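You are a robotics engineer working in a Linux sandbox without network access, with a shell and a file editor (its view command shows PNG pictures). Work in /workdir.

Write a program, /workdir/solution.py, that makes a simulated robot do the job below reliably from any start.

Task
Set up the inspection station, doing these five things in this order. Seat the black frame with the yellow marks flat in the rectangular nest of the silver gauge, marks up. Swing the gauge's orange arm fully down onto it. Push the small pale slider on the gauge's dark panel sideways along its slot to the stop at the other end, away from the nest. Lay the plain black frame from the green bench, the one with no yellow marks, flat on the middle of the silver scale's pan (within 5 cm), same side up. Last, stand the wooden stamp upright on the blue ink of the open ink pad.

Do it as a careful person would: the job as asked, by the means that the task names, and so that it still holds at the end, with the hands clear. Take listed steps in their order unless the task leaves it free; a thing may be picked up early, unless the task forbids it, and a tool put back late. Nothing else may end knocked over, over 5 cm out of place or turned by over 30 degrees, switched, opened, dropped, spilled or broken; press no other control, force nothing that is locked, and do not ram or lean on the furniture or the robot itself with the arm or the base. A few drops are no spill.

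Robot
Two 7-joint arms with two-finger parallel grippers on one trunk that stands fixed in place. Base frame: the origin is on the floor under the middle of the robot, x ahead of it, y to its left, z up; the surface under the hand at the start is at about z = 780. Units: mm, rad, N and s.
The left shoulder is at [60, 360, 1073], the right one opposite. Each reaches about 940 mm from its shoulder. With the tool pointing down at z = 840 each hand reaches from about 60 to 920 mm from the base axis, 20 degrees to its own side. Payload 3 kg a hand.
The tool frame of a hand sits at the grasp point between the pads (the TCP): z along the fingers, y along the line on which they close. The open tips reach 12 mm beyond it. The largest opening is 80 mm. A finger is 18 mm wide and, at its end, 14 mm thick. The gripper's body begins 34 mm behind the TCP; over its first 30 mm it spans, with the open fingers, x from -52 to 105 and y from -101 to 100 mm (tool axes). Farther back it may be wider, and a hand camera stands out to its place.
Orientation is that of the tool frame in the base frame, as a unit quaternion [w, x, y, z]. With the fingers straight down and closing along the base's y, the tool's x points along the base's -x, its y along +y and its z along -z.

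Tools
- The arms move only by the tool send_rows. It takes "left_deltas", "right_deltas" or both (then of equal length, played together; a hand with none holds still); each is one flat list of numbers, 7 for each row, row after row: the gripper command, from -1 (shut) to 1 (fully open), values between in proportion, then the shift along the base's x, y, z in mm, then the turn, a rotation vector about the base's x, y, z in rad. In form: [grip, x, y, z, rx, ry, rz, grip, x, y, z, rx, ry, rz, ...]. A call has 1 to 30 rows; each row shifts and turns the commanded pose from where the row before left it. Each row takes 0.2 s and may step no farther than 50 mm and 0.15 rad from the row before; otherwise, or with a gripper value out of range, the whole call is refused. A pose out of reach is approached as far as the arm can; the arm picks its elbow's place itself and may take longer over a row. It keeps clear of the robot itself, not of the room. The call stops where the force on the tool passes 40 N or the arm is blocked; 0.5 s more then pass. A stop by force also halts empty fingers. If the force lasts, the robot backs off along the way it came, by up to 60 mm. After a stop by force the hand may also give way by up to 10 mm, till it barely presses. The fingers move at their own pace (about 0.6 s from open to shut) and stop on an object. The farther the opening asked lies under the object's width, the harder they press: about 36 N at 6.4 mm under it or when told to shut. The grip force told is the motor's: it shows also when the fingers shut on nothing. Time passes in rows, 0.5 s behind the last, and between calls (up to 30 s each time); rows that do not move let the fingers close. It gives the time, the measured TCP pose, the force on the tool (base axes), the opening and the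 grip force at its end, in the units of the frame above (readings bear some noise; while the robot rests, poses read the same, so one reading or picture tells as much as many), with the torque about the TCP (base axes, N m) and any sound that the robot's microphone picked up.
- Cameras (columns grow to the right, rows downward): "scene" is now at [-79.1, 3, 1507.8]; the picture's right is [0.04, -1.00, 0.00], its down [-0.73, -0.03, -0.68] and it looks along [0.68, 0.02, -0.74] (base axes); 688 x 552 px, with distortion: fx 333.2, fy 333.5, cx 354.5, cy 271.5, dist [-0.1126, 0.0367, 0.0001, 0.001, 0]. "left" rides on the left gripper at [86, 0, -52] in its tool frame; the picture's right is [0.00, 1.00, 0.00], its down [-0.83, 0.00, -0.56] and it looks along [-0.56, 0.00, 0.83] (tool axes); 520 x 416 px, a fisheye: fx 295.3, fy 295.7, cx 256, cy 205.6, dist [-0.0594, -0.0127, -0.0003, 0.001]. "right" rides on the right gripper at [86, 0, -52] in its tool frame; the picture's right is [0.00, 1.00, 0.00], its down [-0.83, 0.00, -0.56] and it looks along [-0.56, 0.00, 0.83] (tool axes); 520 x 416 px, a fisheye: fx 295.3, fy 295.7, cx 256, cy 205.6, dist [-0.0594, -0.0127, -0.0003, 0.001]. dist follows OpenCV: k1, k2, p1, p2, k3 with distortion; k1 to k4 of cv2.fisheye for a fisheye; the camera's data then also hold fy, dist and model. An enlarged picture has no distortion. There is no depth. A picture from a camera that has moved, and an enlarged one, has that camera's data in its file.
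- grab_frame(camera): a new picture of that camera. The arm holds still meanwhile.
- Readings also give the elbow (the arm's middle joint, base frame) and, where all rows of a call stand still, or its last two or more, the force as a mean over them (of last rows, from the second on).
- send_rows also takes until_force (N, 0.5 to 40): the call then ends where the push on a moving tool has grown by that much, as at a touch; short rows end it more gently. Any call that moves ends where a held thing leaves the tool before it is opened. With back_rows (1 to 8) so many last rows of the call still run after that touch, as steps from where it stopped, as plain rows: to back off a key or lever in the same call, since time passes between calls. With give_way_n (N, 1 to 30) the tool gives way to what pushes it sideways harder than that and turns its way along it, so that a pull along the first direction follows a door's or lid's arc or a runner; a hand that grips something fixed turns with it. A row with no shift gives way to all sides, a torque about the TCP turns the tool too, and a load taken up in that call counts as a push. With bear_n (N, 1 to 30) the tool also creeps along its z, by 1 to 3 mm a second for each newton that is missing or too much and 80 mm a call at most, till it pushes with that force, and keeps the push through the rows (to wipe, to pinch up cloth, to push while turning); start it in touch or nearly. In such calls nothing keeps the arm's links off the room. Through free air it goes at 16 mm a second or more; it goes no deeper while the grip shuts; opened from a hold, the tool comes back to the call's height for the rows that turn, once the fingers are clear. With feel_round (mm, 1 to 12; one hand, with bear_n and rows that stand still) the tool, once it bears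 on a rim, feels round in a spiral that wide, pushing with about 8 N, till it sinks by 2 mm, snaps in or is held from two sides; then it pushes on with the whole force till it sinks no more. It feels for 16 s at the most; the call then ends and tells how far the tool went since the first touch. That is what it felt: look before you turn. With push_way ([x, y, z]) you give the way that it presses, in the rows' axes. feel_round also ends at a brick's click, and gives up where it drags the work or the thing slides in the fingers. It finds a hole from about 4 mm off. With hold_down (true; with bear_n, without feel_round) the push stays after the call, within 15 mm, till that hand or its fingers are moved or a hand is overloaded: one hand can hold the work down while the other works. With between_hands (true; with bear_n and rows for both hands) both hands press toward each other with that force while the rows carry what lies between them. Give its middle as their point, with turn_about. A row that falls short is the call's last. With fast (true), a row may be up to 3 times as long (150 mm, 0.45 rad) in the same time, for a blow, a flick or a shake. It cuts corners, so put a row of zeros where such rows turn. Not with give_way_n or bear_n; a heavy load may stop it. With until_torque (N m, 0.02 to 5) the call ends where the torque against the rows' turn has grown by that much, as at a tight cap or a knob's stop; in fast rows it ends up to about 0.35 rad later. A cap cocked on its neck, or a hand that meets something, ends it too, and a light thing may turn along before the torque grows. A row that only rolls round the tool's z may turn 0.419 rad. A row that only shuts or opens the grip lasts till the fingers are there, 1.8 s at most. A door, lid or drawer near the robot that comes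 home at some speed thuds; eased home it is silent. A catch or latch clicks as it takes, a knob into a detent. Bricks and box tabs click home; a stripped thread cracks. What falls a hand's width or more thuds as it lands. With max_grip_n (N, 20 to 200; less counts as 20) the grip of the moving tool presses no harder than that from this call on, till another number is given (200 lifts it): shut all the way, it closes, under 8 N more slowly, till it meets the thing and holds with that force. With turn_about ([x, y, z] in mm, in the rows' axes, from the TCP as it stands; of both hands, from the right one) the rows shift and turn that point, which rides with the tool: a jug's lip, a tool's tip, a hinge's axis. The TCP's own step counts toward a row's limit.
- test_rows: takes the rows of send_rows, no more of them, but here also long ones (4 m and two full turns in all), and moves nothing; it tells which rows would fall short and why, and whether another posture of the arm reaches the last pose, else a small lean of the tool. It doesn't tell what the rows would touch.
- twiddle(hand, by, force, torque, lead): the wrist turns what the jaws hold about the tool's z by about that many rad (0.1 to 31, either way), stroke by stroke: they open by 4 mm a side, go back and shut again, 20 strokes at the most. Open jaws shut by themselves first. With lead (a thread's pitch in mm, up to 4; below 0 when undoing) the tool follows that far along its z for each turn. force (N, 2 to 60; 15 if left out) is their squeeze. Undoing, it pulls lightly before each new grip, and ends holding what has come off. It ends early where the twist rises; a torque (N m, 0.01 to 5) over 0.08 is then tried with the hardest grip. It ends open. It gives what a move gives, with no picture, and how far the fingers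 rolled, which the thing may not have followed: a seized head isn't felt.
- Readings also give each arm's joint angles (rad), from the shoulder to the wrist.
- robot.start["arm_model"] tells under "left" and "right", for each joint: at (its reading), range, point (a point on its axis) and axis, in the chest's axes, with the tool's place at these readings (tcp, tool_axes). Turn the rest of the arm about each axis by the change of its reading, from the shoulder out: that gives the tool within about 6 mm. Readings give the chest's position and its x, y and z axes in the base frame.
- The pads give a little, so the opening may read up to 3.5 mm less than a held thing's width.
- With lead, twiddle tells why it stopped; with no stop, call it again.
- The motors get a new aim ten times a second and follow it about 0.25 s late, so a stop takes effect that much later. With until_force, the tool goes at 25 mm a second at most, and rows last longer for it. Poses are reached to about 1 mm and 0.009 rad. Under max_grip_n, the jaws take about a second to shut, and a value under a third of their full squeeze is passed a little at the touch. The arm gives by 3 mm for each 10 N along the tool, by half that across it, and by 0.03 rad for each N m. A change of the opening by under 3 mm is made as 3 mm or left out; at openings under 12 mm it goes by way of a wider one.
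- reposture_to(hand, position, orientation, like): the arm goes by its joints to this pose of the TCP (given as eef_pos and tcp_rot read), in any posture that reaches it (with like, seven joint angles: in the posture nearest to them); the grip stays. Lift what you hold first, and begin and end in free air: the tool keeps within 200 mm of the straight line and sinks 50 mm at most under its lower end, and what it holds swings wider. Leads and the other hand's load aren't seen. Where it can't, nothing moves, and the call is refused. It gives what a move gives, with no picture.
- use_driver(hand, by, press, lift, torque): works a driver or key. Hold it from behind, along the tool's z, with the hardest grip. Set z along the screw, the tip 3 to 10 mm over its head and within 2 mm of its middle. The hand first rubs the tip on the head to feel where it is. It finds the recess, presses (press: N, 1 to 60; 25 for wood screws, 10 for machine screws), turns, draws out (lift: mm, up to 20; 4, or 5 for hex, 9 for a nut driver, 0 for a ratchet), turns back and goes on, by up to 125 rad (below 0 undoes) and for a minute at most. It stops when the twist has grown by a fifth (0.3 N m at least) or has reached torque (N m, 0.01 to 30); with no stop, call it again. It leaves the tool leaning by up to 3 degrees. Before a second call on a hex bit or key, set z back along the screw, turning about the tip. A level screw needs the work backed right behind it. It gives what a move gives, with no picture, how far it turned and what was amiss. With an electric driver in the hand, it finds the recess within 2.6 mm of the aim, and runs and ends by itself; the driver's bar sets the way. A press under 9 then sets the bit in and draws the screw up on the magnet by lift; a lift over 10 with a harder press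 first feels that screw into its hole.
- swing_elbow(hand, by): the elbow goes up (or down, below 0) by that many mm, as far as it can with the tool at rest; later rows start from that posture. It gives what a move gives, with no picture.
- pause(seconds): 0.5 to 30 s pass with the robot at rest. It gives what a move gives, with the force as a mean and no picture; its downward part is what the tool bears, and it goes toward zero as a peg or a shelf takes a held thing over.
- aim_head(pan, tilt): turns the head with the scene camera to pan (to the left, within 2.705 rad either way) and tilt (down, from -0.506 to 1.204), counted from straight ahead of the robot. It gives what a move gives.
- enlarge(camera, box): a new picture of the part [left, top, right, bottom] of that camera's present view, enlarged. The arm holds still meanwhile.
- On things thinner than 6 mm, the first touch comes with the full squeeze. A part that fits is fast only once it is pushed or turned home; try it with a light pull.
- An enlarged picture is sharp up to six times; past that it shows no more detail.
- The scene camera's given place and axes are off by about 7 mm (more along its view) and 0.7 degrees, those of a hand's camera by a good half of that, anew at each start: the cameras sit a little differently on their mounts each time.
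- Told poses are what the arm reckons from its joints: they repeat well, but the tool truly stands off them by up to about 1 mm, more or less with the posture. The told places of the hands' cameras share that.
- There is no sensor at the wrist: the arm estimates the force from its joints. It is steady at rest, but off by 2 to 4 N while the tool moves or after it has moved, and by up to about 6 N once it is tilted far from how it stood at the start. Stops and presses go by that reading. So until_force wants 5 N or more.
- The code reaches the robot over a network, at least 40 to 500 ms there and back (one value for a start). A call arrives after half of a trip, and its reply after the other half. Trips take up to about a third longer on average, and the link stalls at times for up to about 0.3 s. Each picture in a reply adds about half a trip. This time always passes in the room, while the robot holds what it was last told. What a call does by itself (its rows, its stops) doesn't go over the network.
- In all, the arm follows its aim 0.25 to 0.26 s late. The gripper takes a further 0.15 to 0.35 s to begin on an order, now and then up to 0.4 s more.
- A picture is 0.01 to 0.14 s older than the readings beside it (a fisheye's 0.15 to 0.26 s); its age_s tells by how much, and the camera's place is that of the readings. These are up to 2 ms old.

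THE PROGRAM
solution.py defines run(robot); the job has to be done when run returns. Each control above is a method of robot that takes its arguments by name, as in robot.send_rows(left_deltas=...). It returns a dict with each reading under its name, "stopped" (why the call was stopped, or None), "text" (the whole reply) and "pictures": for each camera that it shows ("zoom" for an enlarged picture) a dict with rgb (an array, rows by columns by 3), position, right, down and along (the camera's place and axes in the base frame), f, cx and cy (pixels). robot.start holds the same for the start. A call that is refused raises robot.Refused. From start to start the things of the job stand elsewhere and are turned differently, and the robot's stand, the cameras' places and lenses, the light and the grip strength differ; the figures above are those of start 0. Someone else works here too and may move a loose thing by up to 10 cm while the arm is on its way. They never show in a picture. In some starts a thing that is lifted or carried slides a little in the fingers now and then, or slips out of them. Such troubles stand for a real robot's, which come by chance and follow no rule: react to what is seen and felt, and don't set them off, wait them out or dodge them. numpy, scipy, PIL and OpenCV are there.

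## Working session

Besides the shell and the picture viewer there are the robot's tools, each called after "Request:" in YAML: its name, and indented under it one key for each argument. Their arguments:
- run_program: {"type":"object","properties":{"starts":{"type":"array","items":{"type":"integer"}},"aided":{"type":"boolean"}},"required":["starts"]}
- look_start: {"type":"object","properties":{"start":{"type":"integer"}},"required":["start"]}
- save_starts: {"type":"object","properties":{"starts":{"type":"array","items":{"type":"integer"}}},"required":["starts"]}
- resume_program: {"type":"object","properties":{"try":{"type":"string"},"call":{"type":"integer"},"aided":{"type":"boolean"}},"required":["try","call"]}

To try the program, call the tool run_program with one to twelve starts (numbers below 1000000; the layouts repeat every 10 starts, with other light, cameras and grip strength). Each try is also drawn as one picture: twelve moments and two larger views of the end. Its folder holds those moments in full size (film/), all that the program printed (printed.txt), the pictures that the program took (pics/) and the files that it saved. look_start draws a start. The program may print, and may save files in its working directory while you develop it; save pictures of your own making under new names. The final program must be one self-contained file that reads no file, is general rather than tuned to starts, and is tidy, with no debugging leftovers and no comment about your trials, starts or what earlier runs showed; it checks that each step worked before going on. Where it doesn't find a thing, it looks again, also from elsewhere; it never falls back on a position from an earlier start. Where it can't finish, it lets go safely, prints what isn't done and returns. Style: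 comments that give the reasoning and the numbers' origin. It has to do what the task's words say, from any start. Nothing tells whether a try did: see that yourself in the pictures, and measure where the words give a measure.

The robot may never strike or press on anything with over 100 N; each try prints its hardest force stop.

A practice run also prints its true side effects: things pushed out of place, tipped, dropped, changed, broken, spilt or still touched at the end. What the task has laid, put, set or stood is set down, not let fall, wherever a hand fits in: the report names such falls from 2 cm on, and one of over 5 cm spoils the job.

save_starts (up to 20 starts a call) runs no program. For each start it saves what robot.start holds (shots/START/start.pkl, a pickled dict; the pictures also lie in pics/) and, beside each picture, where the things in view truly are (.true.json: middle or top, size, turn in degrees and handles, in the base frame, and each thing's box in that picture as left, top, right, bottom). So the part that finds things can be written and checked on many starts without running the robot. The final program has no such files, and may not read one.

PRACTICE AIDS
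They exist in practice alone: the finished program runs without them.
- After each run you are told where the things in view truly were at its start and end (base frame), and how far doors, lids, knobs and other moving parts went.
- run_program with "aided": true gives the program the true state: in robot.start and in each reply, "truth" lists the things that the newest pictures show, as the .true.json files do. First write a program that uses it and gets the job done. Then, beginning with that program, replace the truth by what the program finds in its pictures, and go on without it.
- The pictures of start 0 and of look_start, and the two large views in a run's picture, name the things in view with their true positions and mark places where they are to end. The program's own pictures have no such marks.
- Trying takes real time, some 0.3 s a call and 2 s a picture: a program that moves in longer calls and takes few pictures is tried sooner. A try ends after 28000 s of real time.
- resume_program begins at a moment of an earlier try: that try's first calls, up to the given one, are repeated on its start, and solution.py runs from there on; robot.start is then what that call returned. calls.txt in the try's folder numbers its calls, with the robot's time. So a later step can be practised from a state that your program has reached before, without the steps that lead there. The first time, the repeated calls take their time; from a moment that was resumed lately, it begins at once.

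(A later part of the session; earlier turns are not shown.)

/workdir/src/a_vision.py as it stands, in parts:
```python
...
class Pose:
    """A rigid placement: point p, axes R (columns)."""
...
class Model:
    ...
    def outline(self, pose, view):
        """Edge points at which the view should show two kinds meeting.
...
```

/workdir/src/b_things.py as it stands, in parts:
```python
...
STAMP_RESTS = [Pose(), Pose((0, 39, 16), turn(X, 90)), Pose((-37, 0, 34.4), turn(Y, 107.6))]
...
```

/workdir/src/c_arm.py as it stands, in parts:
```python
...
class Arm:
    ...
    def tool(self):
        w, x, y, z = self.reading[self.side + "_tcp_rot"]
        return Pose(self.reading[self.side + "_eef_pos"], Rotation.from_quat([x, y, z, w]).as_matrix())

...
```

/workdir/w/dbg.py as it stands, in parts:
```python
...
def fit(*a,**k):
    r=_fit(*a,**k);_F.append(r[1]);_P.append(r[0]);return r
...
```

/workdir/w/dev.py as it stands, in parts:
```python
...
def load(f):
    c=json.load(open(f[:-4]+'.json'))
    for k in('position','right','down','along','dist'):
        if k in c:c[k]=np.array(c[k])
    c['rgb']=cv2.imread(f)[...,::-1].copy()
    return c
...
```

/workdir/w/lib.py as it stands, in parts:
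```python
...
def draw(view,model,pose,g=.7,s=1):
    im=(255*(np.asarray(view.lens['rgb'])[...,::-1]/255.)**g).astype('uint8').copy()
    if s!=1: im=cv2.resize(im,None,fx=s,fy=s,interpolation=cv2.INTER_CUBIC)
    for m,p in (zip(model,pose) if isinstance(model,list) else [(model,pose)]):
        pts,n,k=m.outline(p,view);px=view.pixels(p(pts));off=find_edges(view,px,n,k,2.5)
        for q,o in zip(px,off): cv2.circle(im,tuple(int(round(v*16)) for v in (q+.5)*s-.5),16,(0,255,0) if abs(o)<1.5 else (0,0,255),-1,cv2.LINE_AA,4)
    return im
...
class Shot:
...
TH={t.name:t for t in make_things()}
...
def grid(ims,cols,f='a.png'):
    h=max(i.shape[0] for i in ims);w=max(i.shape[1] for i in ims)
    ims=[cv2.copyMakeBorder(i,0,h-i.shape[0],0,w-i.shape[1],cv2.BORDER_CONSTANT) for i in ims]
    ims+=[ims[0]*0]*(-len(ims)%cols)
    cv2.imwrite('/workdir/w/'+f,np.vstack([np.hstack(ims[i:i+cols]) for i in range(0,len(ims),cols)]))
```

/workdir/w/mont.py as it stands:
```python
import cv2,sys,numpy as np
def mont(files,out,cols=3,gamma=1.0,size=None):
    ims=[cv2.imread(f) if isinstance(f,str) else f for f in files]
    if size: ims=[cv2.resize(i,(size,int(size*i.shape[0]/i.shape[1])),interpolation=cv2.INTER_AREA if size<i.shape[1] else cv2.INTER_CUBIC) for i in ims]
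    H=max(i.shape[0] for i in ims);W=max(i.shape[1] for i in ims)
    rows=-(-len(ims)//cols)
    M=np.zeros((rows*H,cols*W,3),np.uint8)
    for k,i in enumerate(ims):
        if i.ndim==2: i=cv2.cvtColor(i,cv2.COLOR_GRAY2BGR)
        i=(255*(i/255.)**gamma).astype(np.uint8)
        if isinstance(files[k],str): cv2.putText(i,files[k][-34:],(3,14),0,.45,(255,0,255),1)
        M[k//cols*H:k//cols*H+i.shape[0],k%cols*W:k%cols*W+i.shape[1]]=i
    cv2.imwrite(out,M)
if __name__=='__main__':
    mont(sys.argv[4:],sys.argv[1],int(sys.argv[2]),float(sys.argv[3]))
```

```bash
cd /workdir && cat w/dbg.py w/drop.py w/lib.py w/sumlog.py w/ed.py w/build.py; ls runs | tail -30
```

```text
# ---- development tail: logs to log.txt, saves views
import time as _t, pickle as _pk, traceback as _tb
_L=open('log.txt','w');_T={};_S={'t':0,'n':0}
def _log(*a): print(f"[{_S['t']:.0f}s #{_S['n']}]",*a,file=_L,flush=True)
def _f(v): return '('+' '.join(f'{x:.1f}' for x in np.ravel(v))+')'
def _pp(p): return 'None' if p is None else _f([*p.p,p.yaw,p.tilt])
def _truth(things):
    for k in list(_T): _T[k]=(_T[k][0],'old')
    for t in things:
        n=t['name']
        if n=='gauge nest':_T['gauge']=([*t['top'][:2],780,t['yaw']+90,0],'')
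        if n=='kitchen scale pan':_T['scale']=([t['top'][0]-18,t['top'][1],780,t['yaw']+90,0],'')
        if n=='ink pad' and 'top' in t:_T['ink pad']=([*t['top'][:2],780,t['yaw'],0],'')
        if n in('gauge arm','gauge switch'):_T[n]=(t['now'],'')
        for a,b in(('yellow-marked master frame','marked frame'),('plastic frame','plain frame'),('rubber stamp','stamp')):
            if n==a:_T[b]=([*t['centre'],t['yaw'],t.get('tilt',0)],'')
def _e(th,p):
    if th.name not in _T or p is None:return ''
    t,o=_T[th.name];c=p((0,0,{'marked frame':18,'plain frame':18,'stamp':39}.get(th.name,0)))
    return 'ERR'+o+_f([*(c-t[:3]),wrap(p.yaw-t[3],180 if th.name in('stamp','ink pad') else 360)*(t[4]<45),p.tilt-t[4]])
class _R:
    def __init__(s,r): s._r=r
    def __getattr__(s,k):
        f=getattr(s._r,k)
        if k in('start','Refused'):return f
        def g(**kw):
            _S['n']+=1
            r=f(**kw);_S['t']=r.get('time_s',_S['t'])
            if k=='grab_frame' and 'truth' in r:_truth(r['truth'])
            if k=='test_rows' and 'every row is in reach' not in r['text']:_log('TEST',r['text'][:260])
            if k=='send_rows':
                h='left' if 'left_deltas' in kw else 'right';o={a:b for a,b in kw.items() if 'deltas' not in a}
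                snd={a:b for a,b in r.items() if 'sound' in a or 'hear' in a}
                if o or r['stopped'] or snd or np.linalg.norm(r[h+'_wrist_force'])>12:_log('  rows',h,o,r['stopped'],r[h+'_eef_pos'],'F',r[h+'_wrist_force'],'w',r[h+'_width'],snd)
            return r
        return g
def _wrap(cls,name,after):
    f=getattr(cls,name)
    def g(s,*a,**k):
        try:r=f(s,*a,**k)
        except Trouble as e:
            _log(name,'TROUBLE',e);raise
        after(s,r,*a);return r
    setattr(cls,name,g)
_V=[]
def _view(s,r):
    _V.append(1);_pk.dump((r.lens,s.mount,s.tool.p,s.tool.R,s.width,{t.name:t.pose and (t.pose.p,t.pose.R) for t in _J.things},dict(_T),_J.load and (_J.load.name,_J.grasp.p,_J.grasp.R),_J.lever_angle),open(f'v{_S["n"]:03d}.pkl','wb'))
_wrap(Arm,'view',_view)
_wrap(Watch,'survey',lambda s,r,th:_log('survey',*[f'{t.name}{_e(t,t.pose) or _pp(t.pose)}' for t in th]))
_wrap(Watch,'calibrate',lambda s,r,a:_log('calib',a.side,_f(a.mount),_e(s.gauge,s.gauge.pose)))
_wrap(Watch,'measure',lambda s,r,th,g,v:_log('  measure',th.name,f'{r[0]:.2f}',_pp(r[1]),_e(th,r[1])))
_wrap(Watch,'spot',lambda s,r,th,v:r or _log('  spot FAILED',th.name))
_wrap(Watch,'read_lever',lambda s,r,*a:_log('lever',round(r,1),_T.get('gauge arm')))
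_wrap(Watch,'read_slider',lambda s,r,*a:_log('slider',round(r,1),_T.get('gauge switch')))
_wrap(Job,'plan',lambda s,r,*a:_log('plan',a[0].name,round(r.cost),r.arm.side,r.base.name.split()[-1],_f(r.hold.pose.p),'from',_f(r.arm.polar(a[0].pose@r.hold.pose)),'to',_f(r.arm.polar(r.base.pose@r.goal@r.hold.pose))))
_wrap(Job,'carry_route',lambda s,r,*a:_log('  carry z',round(r[0].p[2])))
_wrap(Job,'look_in_hand',lambda s,r:_log('  inhand',f'{_F[-2]:.2f} {_F[-1]:.2f}','d',_pp(s.hold.pose@s.grasp),'at',_pp(s.load.pose),_e(s.load,s.load.pose),'w',s.arm.width))
_wrap(Watch,'look_across',lambda s,r,th,v:_log('across',th.name,f'{max(_F[-3:-1]):.2f}','free',_e(th,_P[-2]),f'dev {np.linalg.norm(_P[-1](th.model.skin)-_P[-2](th.model.skin),axis=1).max():.1f}','now',_pp(th.pose),_e(th,th.pose)))
_wrap(Watch,'free_spots',lambda s,r,*a:_log('spots',*map(_f,r)))
for _n in('pick','put','lower_lever','push_slider','recover'):_wrap(Job,_n,lambda s,r,*a,_n=_n:_log(_n,'->',r))
_fit=fit;_F=[];_P=[]
def fit(*a,**k):
    r=_fit(*a,**k);_F.append(r[1]);_P.append(r[0]);return r
_init=Job.__init__
def _i(s,r):
    global _J;_J=s;_init(s,r)
Job.__init__=_i
_run=run
def run(robot):
    t=_t.time()
    try:_run(_R(robot))
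    finally:_log('END real',round(_t.time()-t))
def _dev(robot):
    job=Job(robot);rng=np.random.default_rng(int(abs(robot.start['left_eef_pos'][0]*10))+SEED)
    job.carry_out(job.look_round);home=job.stamp.pose
    for cycle in range(3):
        try:
            job.locate(job.stamp,job.pad)
            plan=job.plan(job.stamp,job.pad,[lying(0,0,INK_TOP,0),lying(0,0,INK_TOP,180)]) if cycle==0 else job.plan(job.stamp,job.bench,[lying(*home.p,y) for y in range(0,360,45)])
            job.use(plan.arm);job.pick(job.stamp,plan.hold);arm=job.arm
            end=plan.base.pose@plan.goal@plan.hold.pose
            r=job.carry_route(end);ps=[q for a,b in zip(r,r[1:]) for q in arm.between(a,b,NEAR)]
            k=int(rng.uniform(0,1)*len(ps));arm.move([r[0]]+ps[:k+1])
            g=arm.tool@job.grasp;ax=g.R[:,0] if rng.random()<.8 else g.R[:,1]
            a=rng.choice([-1,1])*(32 if abs(ax@g.R[:,0])>.9 else 50)
            arm.send(arm.rows([Pose(arm.tool.p,turn(ax,a)@arm.tool.R)],NEAR));arm.grip(60);arm.slipped=True
            job.recover()
        except Trouble as e:
            _log('DEV setup',e);job.recover()
        job.stamp.rests=STAMP_RESTS;n=_S['n']
        ok=job.carry_out(job.stand_stamp);_log('DEV RESULT',ok,job.round,_f(_T['stamp'][0][2::2]))
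        if not ok:break
    job.rest()
_run=_dev
SEED=0
import sys,glob,json,pickle,os
sys.path.insert(0,'/workdir/w')
for _f in sorted(glob.glob('/workdir/src/[0a-y]_*.py')): exec(compile(open(_f).read(),_f,'exec'))
from mont import mont
from dev import load
def draw(view,model,pose,g=.7,s=1):
    im=(255*(np.asarray(view.lens['rgb'])[...,::-1]/255.)**g).astype('uint8').copy()
    if s!=1: im=cv2.resize(im,None,fx=s,fy=s,interpolation=cv2.INTER_CUBIC)
    for m,p in (zip(model,pose) if isinstance(model,list) else [(model,pose)]):
        pts,n,k=m.outline(p,view);px=view.pixels(p(pts));off=find_edges(view,px,n,k,2.5)
        for q,o in zip(px,off): cv2.circle(im,tuple(int(round(v*16)) for v in (q+.5)*s-.5),16,(0,255,0) if abs(o)<1.5 else (0,0,255),-1,cv2.LINE_AA,4)
    return im
def tool_of(r,h):
    q=r[h+'_tcp_rot'];return Pose(r[h+'_eef_pos'],Rotation.from_quat([*q[1:],q[0]]).as_matrix())
def true_poses(things):
    T={}
    for t in things:
        n=t['name']
        if n=='gauge nest':T['gauge']=lying(*t['top'][:2],780,t['yaw']+90)
        if n=='kitchen scale pan':T['scale']=lying(t['top'][0]-18,t['top'][1],780,t['yaw']+90)
        if n=='ink pad' and 'top' in t:T['ink pad']=lying(*t['top'][:2],780,t['yaw'])
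        for a,b,h in(('yellow-marked master frame','marked frame',18),('plastic frame','plain frame',18),('rubber stamp','stamp',39)):
            if n==a:T[b]=lying(*t['centre'][:2],t['centre'][2]-h,t['yaw'])
    return T
def err(name,p,t):
    return np.r_[p.p-t.p,wrap(p.yaw-t.yaw,180 if name in('stamp','ink pad') else 360)]
HALF={'marked frame':18,'plain frame':18,'stamp':39}
class Shot:
    def __init__(s,run,n):
        d=glob.glob(f'/workdir/runs/*{run}')[0]
        s.lens,s.mount,p,R,s.width,poses,s.T,s.load,s.lever=pickle.load(open(f'{d}/v{n:03d}.pkl','rb'))
        s.tool=Pose(p,R);s.poses={k:v and Pose(*v) for k,v in poses.items()}
        s.view=View(s.lens,s.mount);s.view.screens=[(gripper_model(s.width),s.tool)]
    def true(s,n):
        t=s.T[n][0];return lying(t[0],t[1],t[2]-HALF.get(n,0),t[3])
TH={t.name:t for t in make_things()}
def crop(im,view,P,half,s,out=520):
    c=(view.pixels(np.array([P]))[0]+.5)*s-.5
    return cv2.resize(cv2.getRectSubPix(im,(int(2*half*s),)*2,tuple(map(float,c))),(out,out),interpolation=cv2.INTER_AREA)
def grid(ims,cols,f='a.png'):
    h=max(i.shape[0] for i in ims);w=max(i.shape[1] for i in ims)
    ims=[cv2.copyMakeBorder(i,0,h-i.shape[0],0,w-i.shape[1],cv2.BORDER_CONSTANT) for i in ims]
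    ims+=[ims[0]*0]*(-len(ims)%cols)
    cv2.imwrite('/workdir/w/'+f,np.vstack([np.hstack(ims[i:i+cols]) for i in range(0,len(ims),cols)]))
import sys,glob,re,numpy as np
runs=sorted(glob.glob('/workdir/runs/%s_*'%(sys.argv[1] if len(sys.argv)>1 else sorted(glob.glob('/workdir/runs/*'))[-1].split('/')[-1][:3])))
for d in runs:
    print('==',d.split('/')[-1],open(d+'/printed.txt').read().strip().split('\n')[-1][:100])
    try:L=open(d+'/log.txt').read().split('\n')
    except FileNotFoundError:continue
    last=None;brief=[];out=[];CAP=int(sys.argv[2]) if len(sys.argv)>2 else 8
    for l,nx in zip(L,L[1:]+['']):
        k=l.split('] ',1)[-1].strip();show=False
        e=re.search(r'ERR\(([^)]*)\)',l);e=np.abs(np.array(e[1].split(),float)) if e else np.zeros(5)
        if k.startswith('measure'):
            sh=float(re.search(r' (\d\.\d\d) ',k)[1]);show=sh<.75 or e[:3].max()>3.5 or e[3:].max()>3
            if nx.split(']')[0]==l.split(']')[0] and 'measure' in nx:show=False
            last=k[:22]
        elif k.startswith('inhand'):
            sh=max(map(float,k.split()[1:3]));dd=np.array(re.search(r'd \(([^)]*)\)',k)[1].split(),float);show=sh<.7 or e[:3].max()>3.5 or e[3:].max()>3 or np.abs(dd).max()>4.5
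        elif k.startswith('lever') or k.startswith('slider'):brief.append(re.sub(r"[(),']",'',k).strip())
        elif k.startswith('plan'):brief.append(' '.join(k.split(' from')[0].replace(' frame','').split()[1:5]).replace('right','R').replace('left','L'))
        elif k.startswith('calib'):brief.append('cal'+k.split('ERR')[-1].replace(' 0.0','')) if 'ERR' in k else 0
        elif k.startswith('END'):brief.append(l)
        elif k.startswith('rows'):show=('as much as was asked' not in k and ' None [' not in k) or ('heard' in k and 'click' not in k)
        elif k.startswith('across'):dv=float(re.search(r'dev (\S+)',k)[1]);brief.append(f'dev{dv}');show=dv>5
        elif k.startswith('DEV'):brief.append(k[4:])
        if (show or re.search('TROUBLE|FAILED|TEST',k)) and 'did not arrive (stopped' not in k:out.append(re.sub(r'; the commanded pose.*?(?=\[)|stopped in row \d+ \(\w+ hand\): ',' ',l)[:170])
    for l in out[:CAP]:print('  ',l)
    print('   ',f'(+{len(out)-CAP})' if len(out)>CAP else '',' | '.join(brief)[:520])
def edit(p,*pairs):
    p='/workdir/src/'+p if '/' not in p else p
    s=open(p).read()
    for a,b in pairs:
        assert s.count(a)==1,(p,a[:60],s.count(a))
        s=s.replace(a,b)
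    open(p,'w').write(s)
import glob,sys
src=''.join(open(f).read() for f in sorted(glob.glob('/workdir/src/[0a-y]_*.py')))
for tail in sys.argv[1:]: src+='\n\n'+open(f'/workdir/w/{tail}.py').read()
open('/workdir/solution.py','w').write(src); compile(src,'solution.py','exec'); print(len(src.splitlines()),'lines')
002_start0
003_start0
004_start0
005_start0
006_start3
006_start7
006_start8
007_start0
008_start1
008_start2
008_start3
008_start4
008_start5
008_start6
008_start7
008_start8
008_start9
009_start0
009_start1
009_start2
010_start0
010_start3
010_start4
010_start6
010_start8
010_start9
```

```bash
cd /workdir && for s in 0 3; do echo == $s; head -60 runs/010_start$s/log.txt | cut -c1-200; done
```

```text
== 0
[22s #8] survey gaugeERR(1.9 4.0 -3.0 -0.3 0.0) scaleERR(6.1 3.0 13.5 -0.3 0.0) marked frameERR(2.0 3.2 -4.2 -0.2 0.0) plain frameERR(6.7 3.5 6.1 0.7 0.0) stampERR(11.3 5.1 0.3 0.4 0.0) ink padERR(3.1
[50s #15] calib right (1.9 0.1 6.3 -0.1 0.4 0.1) ERR(-0.1 0.4 0.0 0.0 0.0)
[58s #17]   measure ink pad 1.00 (252.3 64.7 780.0 7.2 0.0) ERR(-0.7 -0.3 0.0 0.2 0.0)
[58s #17]   measure ink pad 1.00 (252.3 64.7 780.0 7.2 0.0) ERR(-0.7 -0.3 0.0 0.2 0.0)
[60s #19]   measure stamp 1.00 (260.1 -39.9 780.0 94.1 0.0) ERR(0.1 0.1 0.0 0.1 0.0)
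[60s #19]   measure stamp 1.00 (260.1 -40.0 780.0 94.1 0.0) ERR(0.1 0.0 0.0 0.1 0.0)
[60s #19]   measure plain frame 0.88 (333.1 -229.9 780.0 -38.4 0.0) ERR(0.1 -0.9 0.0 0.6 0.0)
[60s #19]   measure plain frame 0.88 (333.1 -229.9 780.0 -38.4 0.0) ERR(0.1 -0.9 0.0 0.6 0.0)
[60s #20] plan stamp 4 right pad (0.0 0.0 60.0) from (377.5 58.0 840.0 36.1 -0.0 0.0) to (466.2 65.6 854.0 121.6 -0.0 0.0)
[75s #25]   rows right {'until_force': 8} None [259.3, -39.9, 839.9] F [-1.0, 0.1, -0.2] w 59.9 {}
[76s #26]   rows right {'max_grip_n': 200} None [259.6, -39.8, 840.1] F [-1.8, 0.0, 0.9] w 30.0 {}
[76s #26] pick -> None
[76s #26]   carry z 897
[87s #31] recover -> None
[93s #34]   measure ink pad 1.00 (252.3 64.8 780.0 7.3 0.0) ERR(-0.7 -0.2 0.0 0.3 0.0)
[93s #34]   measure ink pad 1.00 (252.3 64.9 780.0 7.3 0.0) ERR(-0.7 -0.1 0.0 0.3 0.0)
[96s #36]   measure stamp 0.20 (296.8 -15.1 780.0 104.2 0.0) ERR(-42.2 -12.1 23.0 -0.0 -89.0)
[96s #36]   measure stamp 0.95 (301.0 -14.1 796.0 106.1 90.0) ERR(-0.5 -0.4 0.0 0.0 1.0)
[96s #36]   measure plain frame 0.89 (332.5 -230.0 780.0 -38.5 0.0) ERR(-0.5 -1.0 0.0 0.5 0.0)
[96s #36]   measure plain frame 0.89 (332.5 -230.0 780.0 -38.5 0.0) ERR(-0.5 -1.0 0.0 0.5 0.0)
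[106s #38]   measure stamp 0.96 (301.2 -14.2 796.0 105.9 90.0) ERR(-0.3 -0.5 0.0 -0.0 1.0)
[106s #38]   measure stamp 0.96 (301.2 -14.2 796.0 105.9 90.0) ERR(-0.3 -0.5 0.0 -0.0 1.0)
[106s #38] across stamp 0.97 free ERR(-0.7 -0.4 -0.9 -0.0 2.3) dev 1.9 now (301.2 -14.1 796.0 106.0 90.0) ERR(-0.3 -0.4 0.0 -0.0 1.0)
[106s #39] plan stamp 44 right pad (0.0 4.5 62.5) from (471.8 50.3 800.5 -34.3 -40.0 -0.0) to (462.6 65.3 856.5 32.0 50.0 -0.0)
[124s #45]   rows right {'until_force': 8} None [360.9, 3.4, 801.1] F [-1.6, -2.5, -0.4] w 44.0 {}
[126s #46]   rows right {'max_grip_n': 200} None [361.0, 3.4, 801.2] F [-1.5, -2.4, -0.4] w 30.0 {}
[126s #46] pick -> None
[128s #48]   inhand 0.82 0.83 d (-0.4 3.8 -0.6 1.3 2.3) at (300.2 -14.1 825.2 106.2 92.1) ERR(-1.3 -0.2 3.8 -0.0 3.1) w 30.0
[128s #48]   carry z 902
[140s #51]   inhand 0.59 0.60 d (-0.2 3.7 0.9 1.2 3.8) at (251.7 64.2 841.3 -173.4 5.9) ERR(0.2 -6.8 0.1 0.6 2.9) w 30.0
[140s #51]   measure ink pad 1.00 (252.1 63.3 780.0 7.2 0.0) ERR(-0.9 -1.7 0.0 0.2 0.0)
[140s #51]   measure ink pad 1.00 (252.1 63.3 780.0 7.2 0.0) ERR(-0.9 -1.7 0.0 0.2 0.0)
[143s #53]   inhand 0.58 0.49 d (-0.4 -1.7 1.4 0.1 1.9) at (251.9 69.8 816.1 -174.4 4.0) ERR(0.2 -0.9 1.0 -0.4 1.0) w 30.0
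[147s #55]   rows right {'until_force': 8} stopped in row 4 (right hand): the force on the tool changed by as much as was asked; the commanded pose now lies on the row's line, as far along as the tool
[151s #57] put -> None
[157s #60]   measure ink pad 0.96 (252.3 64.8 780.0 7.3 0.0) ERR(-0.7 -0.2 0.0 0.3 0.0)
[157s #60]   measure ink pad 0.96 (252.3 64.8 780.0 7.3 0.0) ERR(-0.7 -0.2 0.0 0.3 0.0)
[160s #62]   measure stamp 0.97 (251.6 64.3 794.0 -172.2 0.0) ERR(-0.4 0.3 0.0 0.8 0.0)
[160s #62]   measure stamp 0.97 (251.5 64.3 794.0 7.8 0.0) ERR(-0.5 0.3 0.0 0.8 0.0)
[160s #62]   measure marked frame 0.97 (565.2 70.2 780.0 161.8 0.0) ERR(0.2 0.2 0.0 -0.2 0.0)
[160s #62]   measure marked frame 0.96 (565.3 70.2 780.0 161.8 0.0) ERR(0.3 0.2 0.0 -0.2 0.0)
[169s #64]   measure stamp 0.78 (252.3 63.3 794.0 -170.0 0.0) ERR(0.3 -0.7 0.0 3.0 0.0)
[169s #64]   measure stamp 0.79 (252.3 63.3 794.0 9.8 0.0) ERR(0.3 -0.7 0.0 2.8 0.0)
[169s #64] across stamp 0.82 free ERR(0.2 -0.4 0.3 0.9 1.1) dev 1.5 now (252.2 63.6 794.0 -171.0 0.0) ERR(0.2 -0.4 0.0 2.0 0.0)
[169s #64] DEV RESULT True 1 (833.0 0.0)
[177s #66]   measure ink pad 0.96 (252.4 64.7 780.0 7.3 0.0) ERR(-0.6 -0.3 0.0 0.3 0.0)
[177s #66]   measure ink pad 0.96 (252.4 64.7 780.0 7.3 0.0) ERR(-0.6 -0.3 0.0 0.3 0.0)
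[180s #68]   measure stamp 0.98 (252.2 63.9 794.0 -170.5 0.0) ERR(0.2 -0.1 0.0 2.5 0.0)
[180s #68]   measure stamp 0.94 (252.3 63.9 794.0 9.5 0.0) ERR(0.3 -0.1 0.0 2.5 0.0)
[180s #68]   measure marked frame 0.97 (565.6 70.0 780.0 161.8 0.0) ERR(0.6 -0.0 0.0 -0.2 0.0)
[180s #68]   measure marked frame 0.97 (565.6 70.0 780.0 161.8 0.0) ERR(0.6 -0.0 0.0 -0.2 0.0)
[189s #70]   measure stamp 0.76 (252.8 63.6 794.0 -170.4 0.0) ERR(0.8 -0.4 0.0 2.6 0.0)
[189s #70]   measure stamp 0.75 (252.8 63.6 794.0 9.6 0.0) ERR(0.8 -0.4 0.0 2.6 0.0)
[189s #70] across stamp 0.84 free ERR(0.4 -0.5 -0.3 2.2 0.7) dev 0.8 now (252.5 63.7 794.0 -170.4 0.0) ERR(0.5 -0.3 0.0 2.6 0.0)
[189s #71] plan stamp 0 right bench (0.0 0.0 60.0) from (465.4 65.6 854.0 34.0 -0.0 0.0) to (387.8 57.0 840.3 33.0 -0.0 0.0)
[204s #76]   rows right {'until_force': 8} None [252.2, 64.6, 853.7] F [-1.8, -0.2, -0.1] w 59.9 {}
[206s #77]   rows right {'max_grip_n': 200} None [252.2, 64.6, 853.8] F [-1.6, -0.1, -0.2] w 30.2 {}
[206s #77] pick -> None
[206s #77]   carry z 897
[217s #82] recover -> None
== 3
[22s #8] survey gaugeERR(-14.4 7.8 -18.5 0.0 0.0) scaleERR(-27.3 14.3 -5.5 0.3 0.0) marked frameERR(-18.4 9.0 -7.1 -0.3 0.0) plain frameERR(3.3 -4.3 -3.8 -0.6 0.0) stampERR(-17.7 8.2 -0.1 -0.6 0.0) in
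[45s #15] calib right (3.6 -0.6 -3.0 0.4 -0.1 -0.1) ERR(0.2 0.5 0.0 -0.0 0.0)
[52s #17]   measure ink pad 0.56 (285.6 98.7 780.0 117.9 0.0) ERR(-7.4 11.7 0.0 -0.1 0.0)
[52s #17]   measure ink pad 1.00 (291.9 86.7 780.0 117.8 0.0) ERR(-1.1 -0.3 0.0 -0.2 0.0)
[55s #19]   measure stamp 0.17 (268.8 -205.5 780.0 43.8 0.0) ERR(-13.2 12.5 0.0 -0.2 0.0)
[55s #19]   measure stamp 1.00 (281.3 -218.3 780.0 44.1 0.0) ERR(-0.7 -0.3 0.0 0.1 0.0)
[55s #19]   measure marked frame 0.73 (448.8 -185.4 780.0 8.4 0.0) ERR(-7.2 -1.4 0.0 -0.6 0.0)
[55s #19]   measure marked frame 0.97 (455.9 -184.4 780.0 8.2 0.0) ERR(-0.1 -0.4 0.0 -0.8 0.0)
[55s #20] plan stamp 21 right pad (0.0 0.0 60.0) from (262.7 32.6 840.0 -18.5 -15.0 0.0) to (503.1 62.6 854.0 25.3 -15.0 0.0)
[68s #25]   rows right {'until_force': 8} None [282.6, -217.9, 840.0] F [-0.3, 0.2, 1.3] w 60.1 {}
[70s #26]   rows right {'max_grip_n': 200} None [282.6, -217.9, 840.0] F [-0.3, 0.1, 1.3] w 30.4 {}
[70s #26] pick -> None
[70s #26]   carry z 897
[83s #31] recover -> None
[88s #34]   measure ink pad 1.00 (292.5 86.7 780.0 117.8 0.0) ERR(-0.5 -0.3 0.0 -0.2 0.0)
[88s #34]   measure ink pad 1.00 (292.5 86.7 780.0 117.9 0.0) ERR(-0.5 -0.3 0.0 -0.1 0.0)
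[90s #36]   measure stamp 0.00 (382.7 -16.8 780.0 86.6 0.0) ERR(-60.3 -21.8 23.0 -0.0 -89.0)
[90s #36]   measure stamp 1.00 (407.2 -14.4 798.4 118.8 92.7) ERR(-1.7 -0.6 0.5 -0.0 3.7)
[90s #36]   measure marked frame 0.90 (455.5 -184.3 780.0 8.5 0.0) ERR(-0.5 -0.3 0.0 -0.5 0.0)
[90s #36]   measure marked frame 0.90 (455.5 -184.3 780.0 8.5 0.0) ERR(-0.5 -0.3 0.0 -0.5 0.0)
[100s #38]   measure stamp 0.94 (408.7 -13.0 796.0 118.7 90.0) ERR(-0.0 0.7 0.0 -0.0 1.0)
[100s #38]   measure stamp 0.94 (408.8 -13.0 796.0 118.7 90.0) ERR(-0.0 0.7 0.0 -0.0 1.0)
[100s #38] across stamp 0.90 free ERR(-0.4 0.5 -0.6 -0.0 0.7) dev 1.0 now (408.7 -13.1 796.0 118.7 90.0) ERR(-0.1 0.6 0.0 -0.0 1.0)
[100s #39] plan stamp 33 right pad (0.0 4.5 62.5) from (552.0 43.0 800.5 165.6 10.0 0.0) to (507.1 62.2 856.5 -34.4 -80.0 -0.0)
[106s #42] pick TROUBLE the stamp has moved
[110s #44] recover -> None
[118s #47]   measure ink pad 1.00 (292.2 86.9 780.0 117.9 0.0) ERR(-0.8 -0.1 0.0 -0.1 0.0)
[118s #47]   measure ink pad 1.00 (292.2 86.9 780.0 117.9 0.0) ERR(-0.8 -0.1 0.0 -0.1 0.0)
[120s #49]   measure stamp 0.98 (407.4 -14.2 797.2 118.9 93.2) ERR(-1.5 -0.4 -1.0 -0.0 4.2)
[120s #49]   measure stamp 0.98 (407.7 -14.0 796.0 118.9 92.9) ERR(-1.2 -0.1 -1.9 -0.0 3.9)
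[120s #49]   measure marked frame 0.88 (455.6 -184.5 780.0 8.6 0.0) ERR(-0.4 -0.5 0.0 -0.4 0.0)
[120s #49]   measure marked frame 0.88 (455.6 -184.5 780.0 8.6 0.0) ERR(-0.4 -0.5 0.0 -0.4 0.0)
[130s #51]   measure stamp 0.93 (408.9 -12.7 796.0 118.7 90.0) ERR(0.1 1.0 0.0 -0.0 1.0)
[130s #51]   measure stamp 0.93 (408.9 -12.7 796.0 118.7 90.0) ERR(0.1 1.0 0.0 -0.0 1.0)
[130s #51] across stamp 0.88 free ERR(-0.3 0.6 -0.2 -0.0 -0.2) dev 1.5 now (409.0 -13.0 796.0 118.9 90.0) ERR(0.2 0.8 0.0 -0.0 1.0)
[130s #52] plan stamp 33 right pad (0.0 4.5 62.5) from (552.4 43.0 800.5 165.8 10.0 0.0) to (507.1 62.2 856.5 -34.3 -80.0 -0.0)
[136s #55] pick TROUBLE the stamp has moved
[140s #57] recover -> None
[148s #60]   measure ink pad 1.00 (292.2 86.7 780.0 117.8 0.0) ERR(-0.8 -0.3 0.0 -0.2 0.0)
[148s #60]   measure ink pad 1.00 (292.2 86.7 780.0 117.8 0.0) ERR(-0.8 -0.3 0.0 -0.2 0.0)
[150s #62]   measure stamp 0.98 (407.4 -14.3 798.1 119.0 93.2) ERR(-1.5 -0.4 -0.0 -0.0 4.2)
[150s #62]   measure stamp 0.97 (407.6 -14.2 797.4 119.0 93.1) ERR(-1.3 -0.3 -0.8 -0.0 4.1)
[150s #62]   measure marked frame 0.88 (455.7 -184.3 780.0 8.7 0.0) ERR(-0.3 -0.3 0.0 -0.3 0.0)
[150s #62]   measure marked frame 0.88 (455.7 -184.3 780.0 8.7 0.0) ERR(-0.3 -0.3 0.0 -0.3 0.0)
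[160s #64]   measure stamp 0.92 (408.7 -12.9 796.0 118.7 90.0) ERR(-0.1 0.8 0.0 -0.0 1.0)
[160s #64]   measure stamp 0.92 (408.7 -13.0 796.0 118.7 90.0) ERR(-0.1 0.8 0.0 -0.0 1.0)
[160s #64] across stamp 0.90 free ERR(-0.4 0.5 -0.6 -0.0 0.9) dev 1.0 now (408.8 -13.2 796.0 118.7 90.0) ERR(-0.0 0.6 0.0 -0.0 1.0)
[160s #65] plan stamp 33 right pad (0.0 4.5 62.5) from (552.1 43.0 800.5 165.7 10.0 0.0) to (507.0 62.2 856.5 -34.4 -80.0 0.0)
[166s #68] pick TROUBLE the stamp has moved
[170s #70] recover -> None
[178s #73]   measure ink pad 1.00 (292.2 86.7 780.0 117.9 0.0) ERR(-0.8 -0.3 0.0 -0.1 0.0)
[178s #73]   measure ink pad 1.00 (292.2 86.7 780.0 117.9 0.0) ERR(-0.8 -0.3 0.0 -0.1 0.0)
[180s #75]   measure stamp 0.98 (407.4 -14.1 797.5 118.9 93.1) ERR(-1.5 -0.3 -0.6 -0.0 4.1)
[180s #75]   measure stamp 0.98 (407.7 -13.9 796.4 118.9 92.9) ERR(-1.2 -0.1 -1.5 -0.0 3.9)
[180s #75]   measure marked frame 0.88 (455.5 -184.2 780.0 8.6 0.0) ERR(-0.5 -0.2 0.0 -0.4 0.0)
[180s #75]   measure marked frame 0.88 (455.5 -184.2 780.0 8.6 0.0) ERR(-0.5 -0.2 0.0 -0.4 0.0)
[190s #77]   measure stamp 0.93 (409.0 -12.6 796.0 118.6 90.0) ERR(0.2 1.0 0.0 -0.0 1.0)
[190s #77]   measure stamp 0.93 (409.0 -12.6 796.0 118.6 90.0) ERR(0.2 1.0 0.0 -0.0 1.0)
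[190s #77] across stamp 0.88 free ERR(-0.3 0.7 -0.5 -0.0 0.2) dev 1.4 now (409.1 -12.9 796.0 118.7 90.0) ERR(0.3 0.8 0.0 -0.0 1.0)
[190s #78] plan stamp 33 right pad (0.0 4.5 62.5) from (552.5 43.0 800.5 165.7 10.0 0.0) to (507.0 62.2 856.5 -34.3 -80.0 -0.0)
```

```bash
cd /workdir && sed -n 61,82p runs/010_start0/log.txt | cut -c1-170; echo; grep -n -m12 -E "plan|TROUBLE|rows|inhand" runs/010_start6/log.txt | cut -c1-260; echo; sed -n 1,200p runs/010_start9/log.txt | grep -E "plan|TROUBLE|inhand|ink pad|FAILED" | sed -n 1,30p | cut -c1-170
```

```text
[222s #85]   measure ink pad 1.00 (252.7 64.8 780.0 7.3 0.0) ERR(-0.3 -0.2 0.0 0.3 0.0)
[222s #85]   measure ink pad 1.00 (252.7 64.8 780.0 7.3 0.0) ERR(-0.3 -0.2 0.0 0.3 0.0)
[225s #87]   measure stamp 0.00 (270.3 -3.0 780.0 179.9 0.0) ERR(17.3 64.0 23.0 0.0 -89.0)
[225s #87]   measure stamp 0.93 (270.8 -33.0 796.0 -28.1 90.0) ERR(-0.6 -0.4 0.0 -0.0 1.0)
[225s #87]   measure plain frame 0.94 (332.9 -229.9 780.0 -38.4 0.0) ERR(-0.1 -0.9 0.0 0.6 0.0)
[225s #87]   measure plain frame 0.93 (332.9 -229.9 780.0 -38.4 0.0) ERR(-0.1 -0.9 0.0 0.6 0.0)
[235s #89]   measure stamp 0.70 (271.8 -32.6 796.0 -28.7 90.0) ERR(0.0 0.2 0.0 -0.0 1.0)
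[235s #89] across stamp 0.82 free ERR(-0.7 -0.3 -1.0 -0.0 1.0) dev 1.4 now (270.9 -32.9 796.0 -28.3 90.0) ERR(-0.5 -0.3 0.0 -0.0 1.0)
[250s #97] spots (425.0 -5.0) (430.0 115.0) (535.0 -55.0) (430.0 -125.0)
[250s #98] TEST right hand would fall short: row 11 (row 11: joint 4 at its end (1 is at the shoulder); short by 29.0 mm and 0.0 rad; another posture of the arm reaches t
[250s #99] TEST right hand would fall short: row 11 (row 11: joint 4 at its end (1 is at the shoulder); short by 29.0 mm and 0.0 rad; another posture of the arm reaches t
[250s #100] TEST right hand would fall short: row 11 (row 11: joint 4 at its end (1 is at the shoulder); short by 29.0 mm and 0.0 rad; another posture of the arm reaches 
[250s #101] TEST right hand would fall short: row 11 (row 11: joint 4 at its end (1 is at the shoulder); short by 29.0 mm and 0.0 rad; another posture of the arm reaches 
[250s #102] plan stamp 2 left bench (0.0 4.5 62.5) from (483.3 -68.0 800.5 -50.3 -0.0 -0.0) to (646.5 -42.7 800.5 -47.3 -0.0 -0.0)
[273s #109] calib left (0.7 0.7 -0.8 0.4 -0.3 -0.2) ERR(0.3 0.4 0.0 0.2 0.0)
[282s #112] pick TROUBLE the stamp has moved
[286s #114] recover -> None
[292s #117]   measure ink pad 1.00 (252.5 64.6 780.0 7.5 0.0) ERR(-0.5 -0.4 0.0 0.5 0.0)
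[292s #117]   measure ink pad 1.00 (252.5 64.6 780.0 7.5 0.0) ERR(-0.5 -0.4 0.0 0.5 0.0)
[295s #119]   measure stamp 0.99 (271.7 -34.1 790.2 -28.1 91.5) ERR(0.3 -1.4 -6.8 -0.0 2.5)
[295s #119]   measure stamp 0.99 (271.7 -34.2 789.2 -28.2 91.4) ERR(0.3 -1.6 -7.7 -0.0 2.4)
[295s #119]   measure plain frame 0.97 (333.5 -229.2 780.0 -38.6 0.0) ERR(0.5 -0.2 0.0 0.4 0.0)

9:[57s #20] plan stamp 9 left pad (0.0 0.0 60.0) from (322.0 -27.7 840.0 0.1 -15.0 -0.0) to (316.3 6.0 854.0 2.7 -15.0 0.0)
10:[69s #25]   rows left {'until_force': 8} None [346.8, 210.9, 840.7] F [1.0, 0.2, -1.4] w 60.1 {}
11:[71s #26]   rows left {'max_grip_n': 200} None [346.8, 210.9, 840.8] F [0.8, 0.2, -1.4] w 29.9 {}
22:[97s #39] plan stamp 100 left pad (0.0 4.5 62.5) from (333.2 -7.2 800.5 14.8 10.0 0.0) to (320.7 6.0 856.5 2.6 -80.0 -0.0)
23:[112s #44]   rows left {'until_force': 8} stopped in row 5 (left hand): the force on the tool changed by as much as was asked; the commanded pose now lies on the row's line, as far along as the tool got [392.1, 320.0, 809.4] F [-2.4, -0.8, 2.7] w 43.9 {}
24:[112s #44] pick TROUBLE the hand met something on its way down to the stamp
25:[116s #46]   rows left {} stopped in row 4 (left hand): the arm was blocked (arm near the robot's body); the commanded pose is now the measured one [390.5, 319.2, 824.5] F [1.6, -1.5, -1.3] w 65.8 {}
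36:[136s #54] plan stamp 150 left pad (0.0 4.5 62.5) from (333.2 -7.1 800.5 14.4 10.0 0.0) to (320.0 5.9 856.5 2.7 -80.0 -0.0)
37:[150s #59]   rows left {'until_force': 8} stopped in row 5 (left hand): the force on the tool changed by as much as was asked; the commanded pose now lies on the row's line, as far along as the tool got [393.4, 320.5, 809.8] F [1.5, -0.7, 0.9] w 43.7 {}
38:[150s #59] pick TROUBLE the hand met something on its way down to the stamp
49:[172s #69] plan stamp 200 left pad (0.0 4.5 62.5) from (333.3 -7.2 800.5 14.4 10.0 0.0) to (320.1 6.0 856.5 2.7 -80.0 -0.0)
50:[187s #74]   rows left {'until_force': 8} stopped in row 5 (left hand): the force on the tool changed by as much as was asked; the commanded pose now lies on the row's line, as far along as the tool got [393.2, 320.5, 809.7] F [0.0, -0.8, 3.6] w 43.7 {}

[21s #8] survey gaugeERR(10.0 9.7 -2.2 0.0 0.0) scaleERR(15.8 8.6 -7.3 0.2 0.0) marked frameERR(11.4 7.3 -2.7 0.3 0.0) plain frameERR(12.4 7.8 -3.3 -0.1 0.0) stampERR(-8.
[55s #17]   measure ink pad 1.00 (260.1 237.4 780.0 58.7 0.0) ERR(0.1 -0.6 0.0 -0.3 0.0)
[55s #17]   measure ink pad 1.00 (260.1 237.4 780.0 58.6 0.0) ERR(0.1 -0.6 0.0 -0.4 0.0)
[58s #20] plan stamp 20 left pad (0.0 0.0 60.0) from (531.9 -63.6 840.0 66.9 -30.0 -0.0) to (234.7 -31.5 854.0 0.1 -30.0 0.0)
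[87s #34]   measure ink pad 1.00 (260.2 237.7 780.0 58.4 0.0) ERR(0.2 -0.3 0.0 -0.6 0.0)
[87s #34]   measure ink pad 1.00 (260.2 237.6 780.0 58.5 0.0) ERR(0.2 -0.4 0.0 -0.5 0.0)
[99s #39] plan stamp 25 left pad (0.0 4.5 62.5) from (380.8 -42.4 800.5 17.0 10.0 0.0) to (239.2 -31.4 856.5 -0.2 -80.0 -0.0)
[116s #47]   inhand 0.95 0.95 d (-0.7 -0.1 -0.3 0.3 0.3) at (397.6 76.6 820.6 -115.1 90.0) ERR(1.3 -0.9 0.6 -0.0 1.0) w 30.0
[125s #50]   inhand 0.89 0.95 d (-0.6 -1.6 -3.0 1.3 0.2) at (258.3 238.6 833.9 -120.4 0.1) ERR(-0.7 0.7 -4.1 0.6 -0.9) w 30.0
[125s #50]   measure ink pad 0.00 (260.2 237.7 780.0 58.4 0.0) ERR(0.2 -0.3 0.0 -0.6 0.0)
[125s #50]   spot FAILED ink pad
[129s #52]   inhand 1.00 1.00 d (-0.6 -1.6 -3.0 1.3 0.2) at (379.2 165.1 934.8 -120.5 0.2) ERR(-0.8 0.2 -4.2 1.5 -0.8) w 30.0
[129s #52]   measure ink pad 0.98 (260.4 236.3 780.0 58.3 0.0) ERR(0.4 -1.7 0.0 -0.7 0.0)
[129s #52]   measure ink pad 0.98 (260.4 236.3 780.0 58.3 0.0) ERR(0.4 -1.7 0.0 -0.7 0.0)
[132s #54]   inhand 1.00 1.00 d (-0.6 -1.6 -3.0 1.3 0.2) at (260.3 236.3 837.6 -121.5 0.1) ERR(-0.7 0.2 -4.4 1.5 -0.9) w 30.0
[132s #54]   measure ink pad 0.00 (260.4 236.3 780.0 58.3 0.0) ERR(0.4 -1.7 0.0 -0.7 0.0)
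[132s #54]   spot FAILED ink pad
[135s #56]   inhand 1.00 1.00 d (0.4 -0.2 -0.4 2.8 0.5) at (378.1 161.8 937.0 -120.1 0.7) ERR(0.4 -0.8 -2.0 2.9 -0.3) w 30.0
[135s #56]   measure ink pad 0.96 (260.7 236.4 780.0 58.3 0.0) ERR(0.7 -1.6 0.0 -0.7 0.0)
[135s #56]   measure ink pad 0.96 (260.7 236.4 780.0 58.2 0.0) ERR(0.7 -1.6 0.0 -0.8 0.0)
[139s #58]   inhand 1.00 1.00 d (0.4 -0.2 -0.4 2.8 0.5) at (260.9 236.2 836.8 -121.6 0.2) ERR(-0.0 -0.8 -1.2 2.4 -0.8) w 30.0
[139s #58]   measure ink pad 0.00 (260.7 236.4 780.0 58.3 0.0) ERR(0.7 -1.6 0.0 -0.7 0.0)
[139s #58]   spot FAILED ink pad
[142s #60]   inhand 1.00 1.00 d (0.4 -0.2 -0.4 2.8 0.5) at (379.6 163.1 937.3 -121.7 0.2) ERR(-0.2 -0.9 -1.7 2.3 -0.8) w 30.0
[142s #60]   measure ink pad 0.98 (260.7 236.6 780.0 58.3 0.0) ERR(0.7 -1.4 0.0 -0.7 0.0)
[142s #60]   measure ink pad 0.98 (260.7 236.6 780.0 58.3 0.0) ERR(0.7 -1.4 0.0 -0.7 0.0)
[145s #62]   inhand 1.00 1.00 d (0.4 -0.2 -0.4 2.8 0.5) at (261.0 237.7 836.9 -121.6 0.1) ERR(-0.1 -0.4 -1.1 2.4 -0.9) w 30.0
[145s #62]   measure ink pad 0.00 (260.7 236.6 780.0 58.3 0.0) ERR(0.7 -1.4 0.0 -0.7 0.0)
[145s #62]   spot FAILED ink pad
[149s #64]   inhand 1.00 1.00 d (0.4 -0.2 -0.4 2.8 0.5) at (380.6 164.7 937.5 -121.6 0.1) ERR(0.5 -0.4 -1.5 2.4 -0.9) w 30.0
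```

```bash
cd /workdir && cat > w/t14.py <<'E'
from lib import *
ims=[]
for run,n in (('010_start3',42),('010_start0',112),('010_start9',50),('010_start6',42)):
    s=Shot(run,n);st=TH['stamp'];st.rests=STAMP_RESTS
    p=s.poses['stamp']
    if s.load: p=s.tool@Pose(*s.load[1:])
    pose,share,_=fit(st.model,p,[s.view]);print(run,share,np.round(pose.p-p.p,1),len(st.model.outline(p,s.view)[0]),np.round(s.tool.p))
    ims.append(draw(s.view,[st.model,TH['ink pad'].model],[p,s.poses['ink pad']],s=1))
grid(ims,2)
E
python3 w/t14.py
```

```text
010_start3 0.6434782608695652 [2.6 1.3 0. ] 118 [464.  17. 840.]
010_start0 0.6226415094339622 [-0.1  1.1  0. ] 160 [241. -88. 840.]
010_start9 1.0 [-0.3 -0.6  0. ] 19 [263. 235. 899.]
010_start6 0.6859504132231405 [2.3 1.7 0. ] 113 [390. 318. 841.]
```

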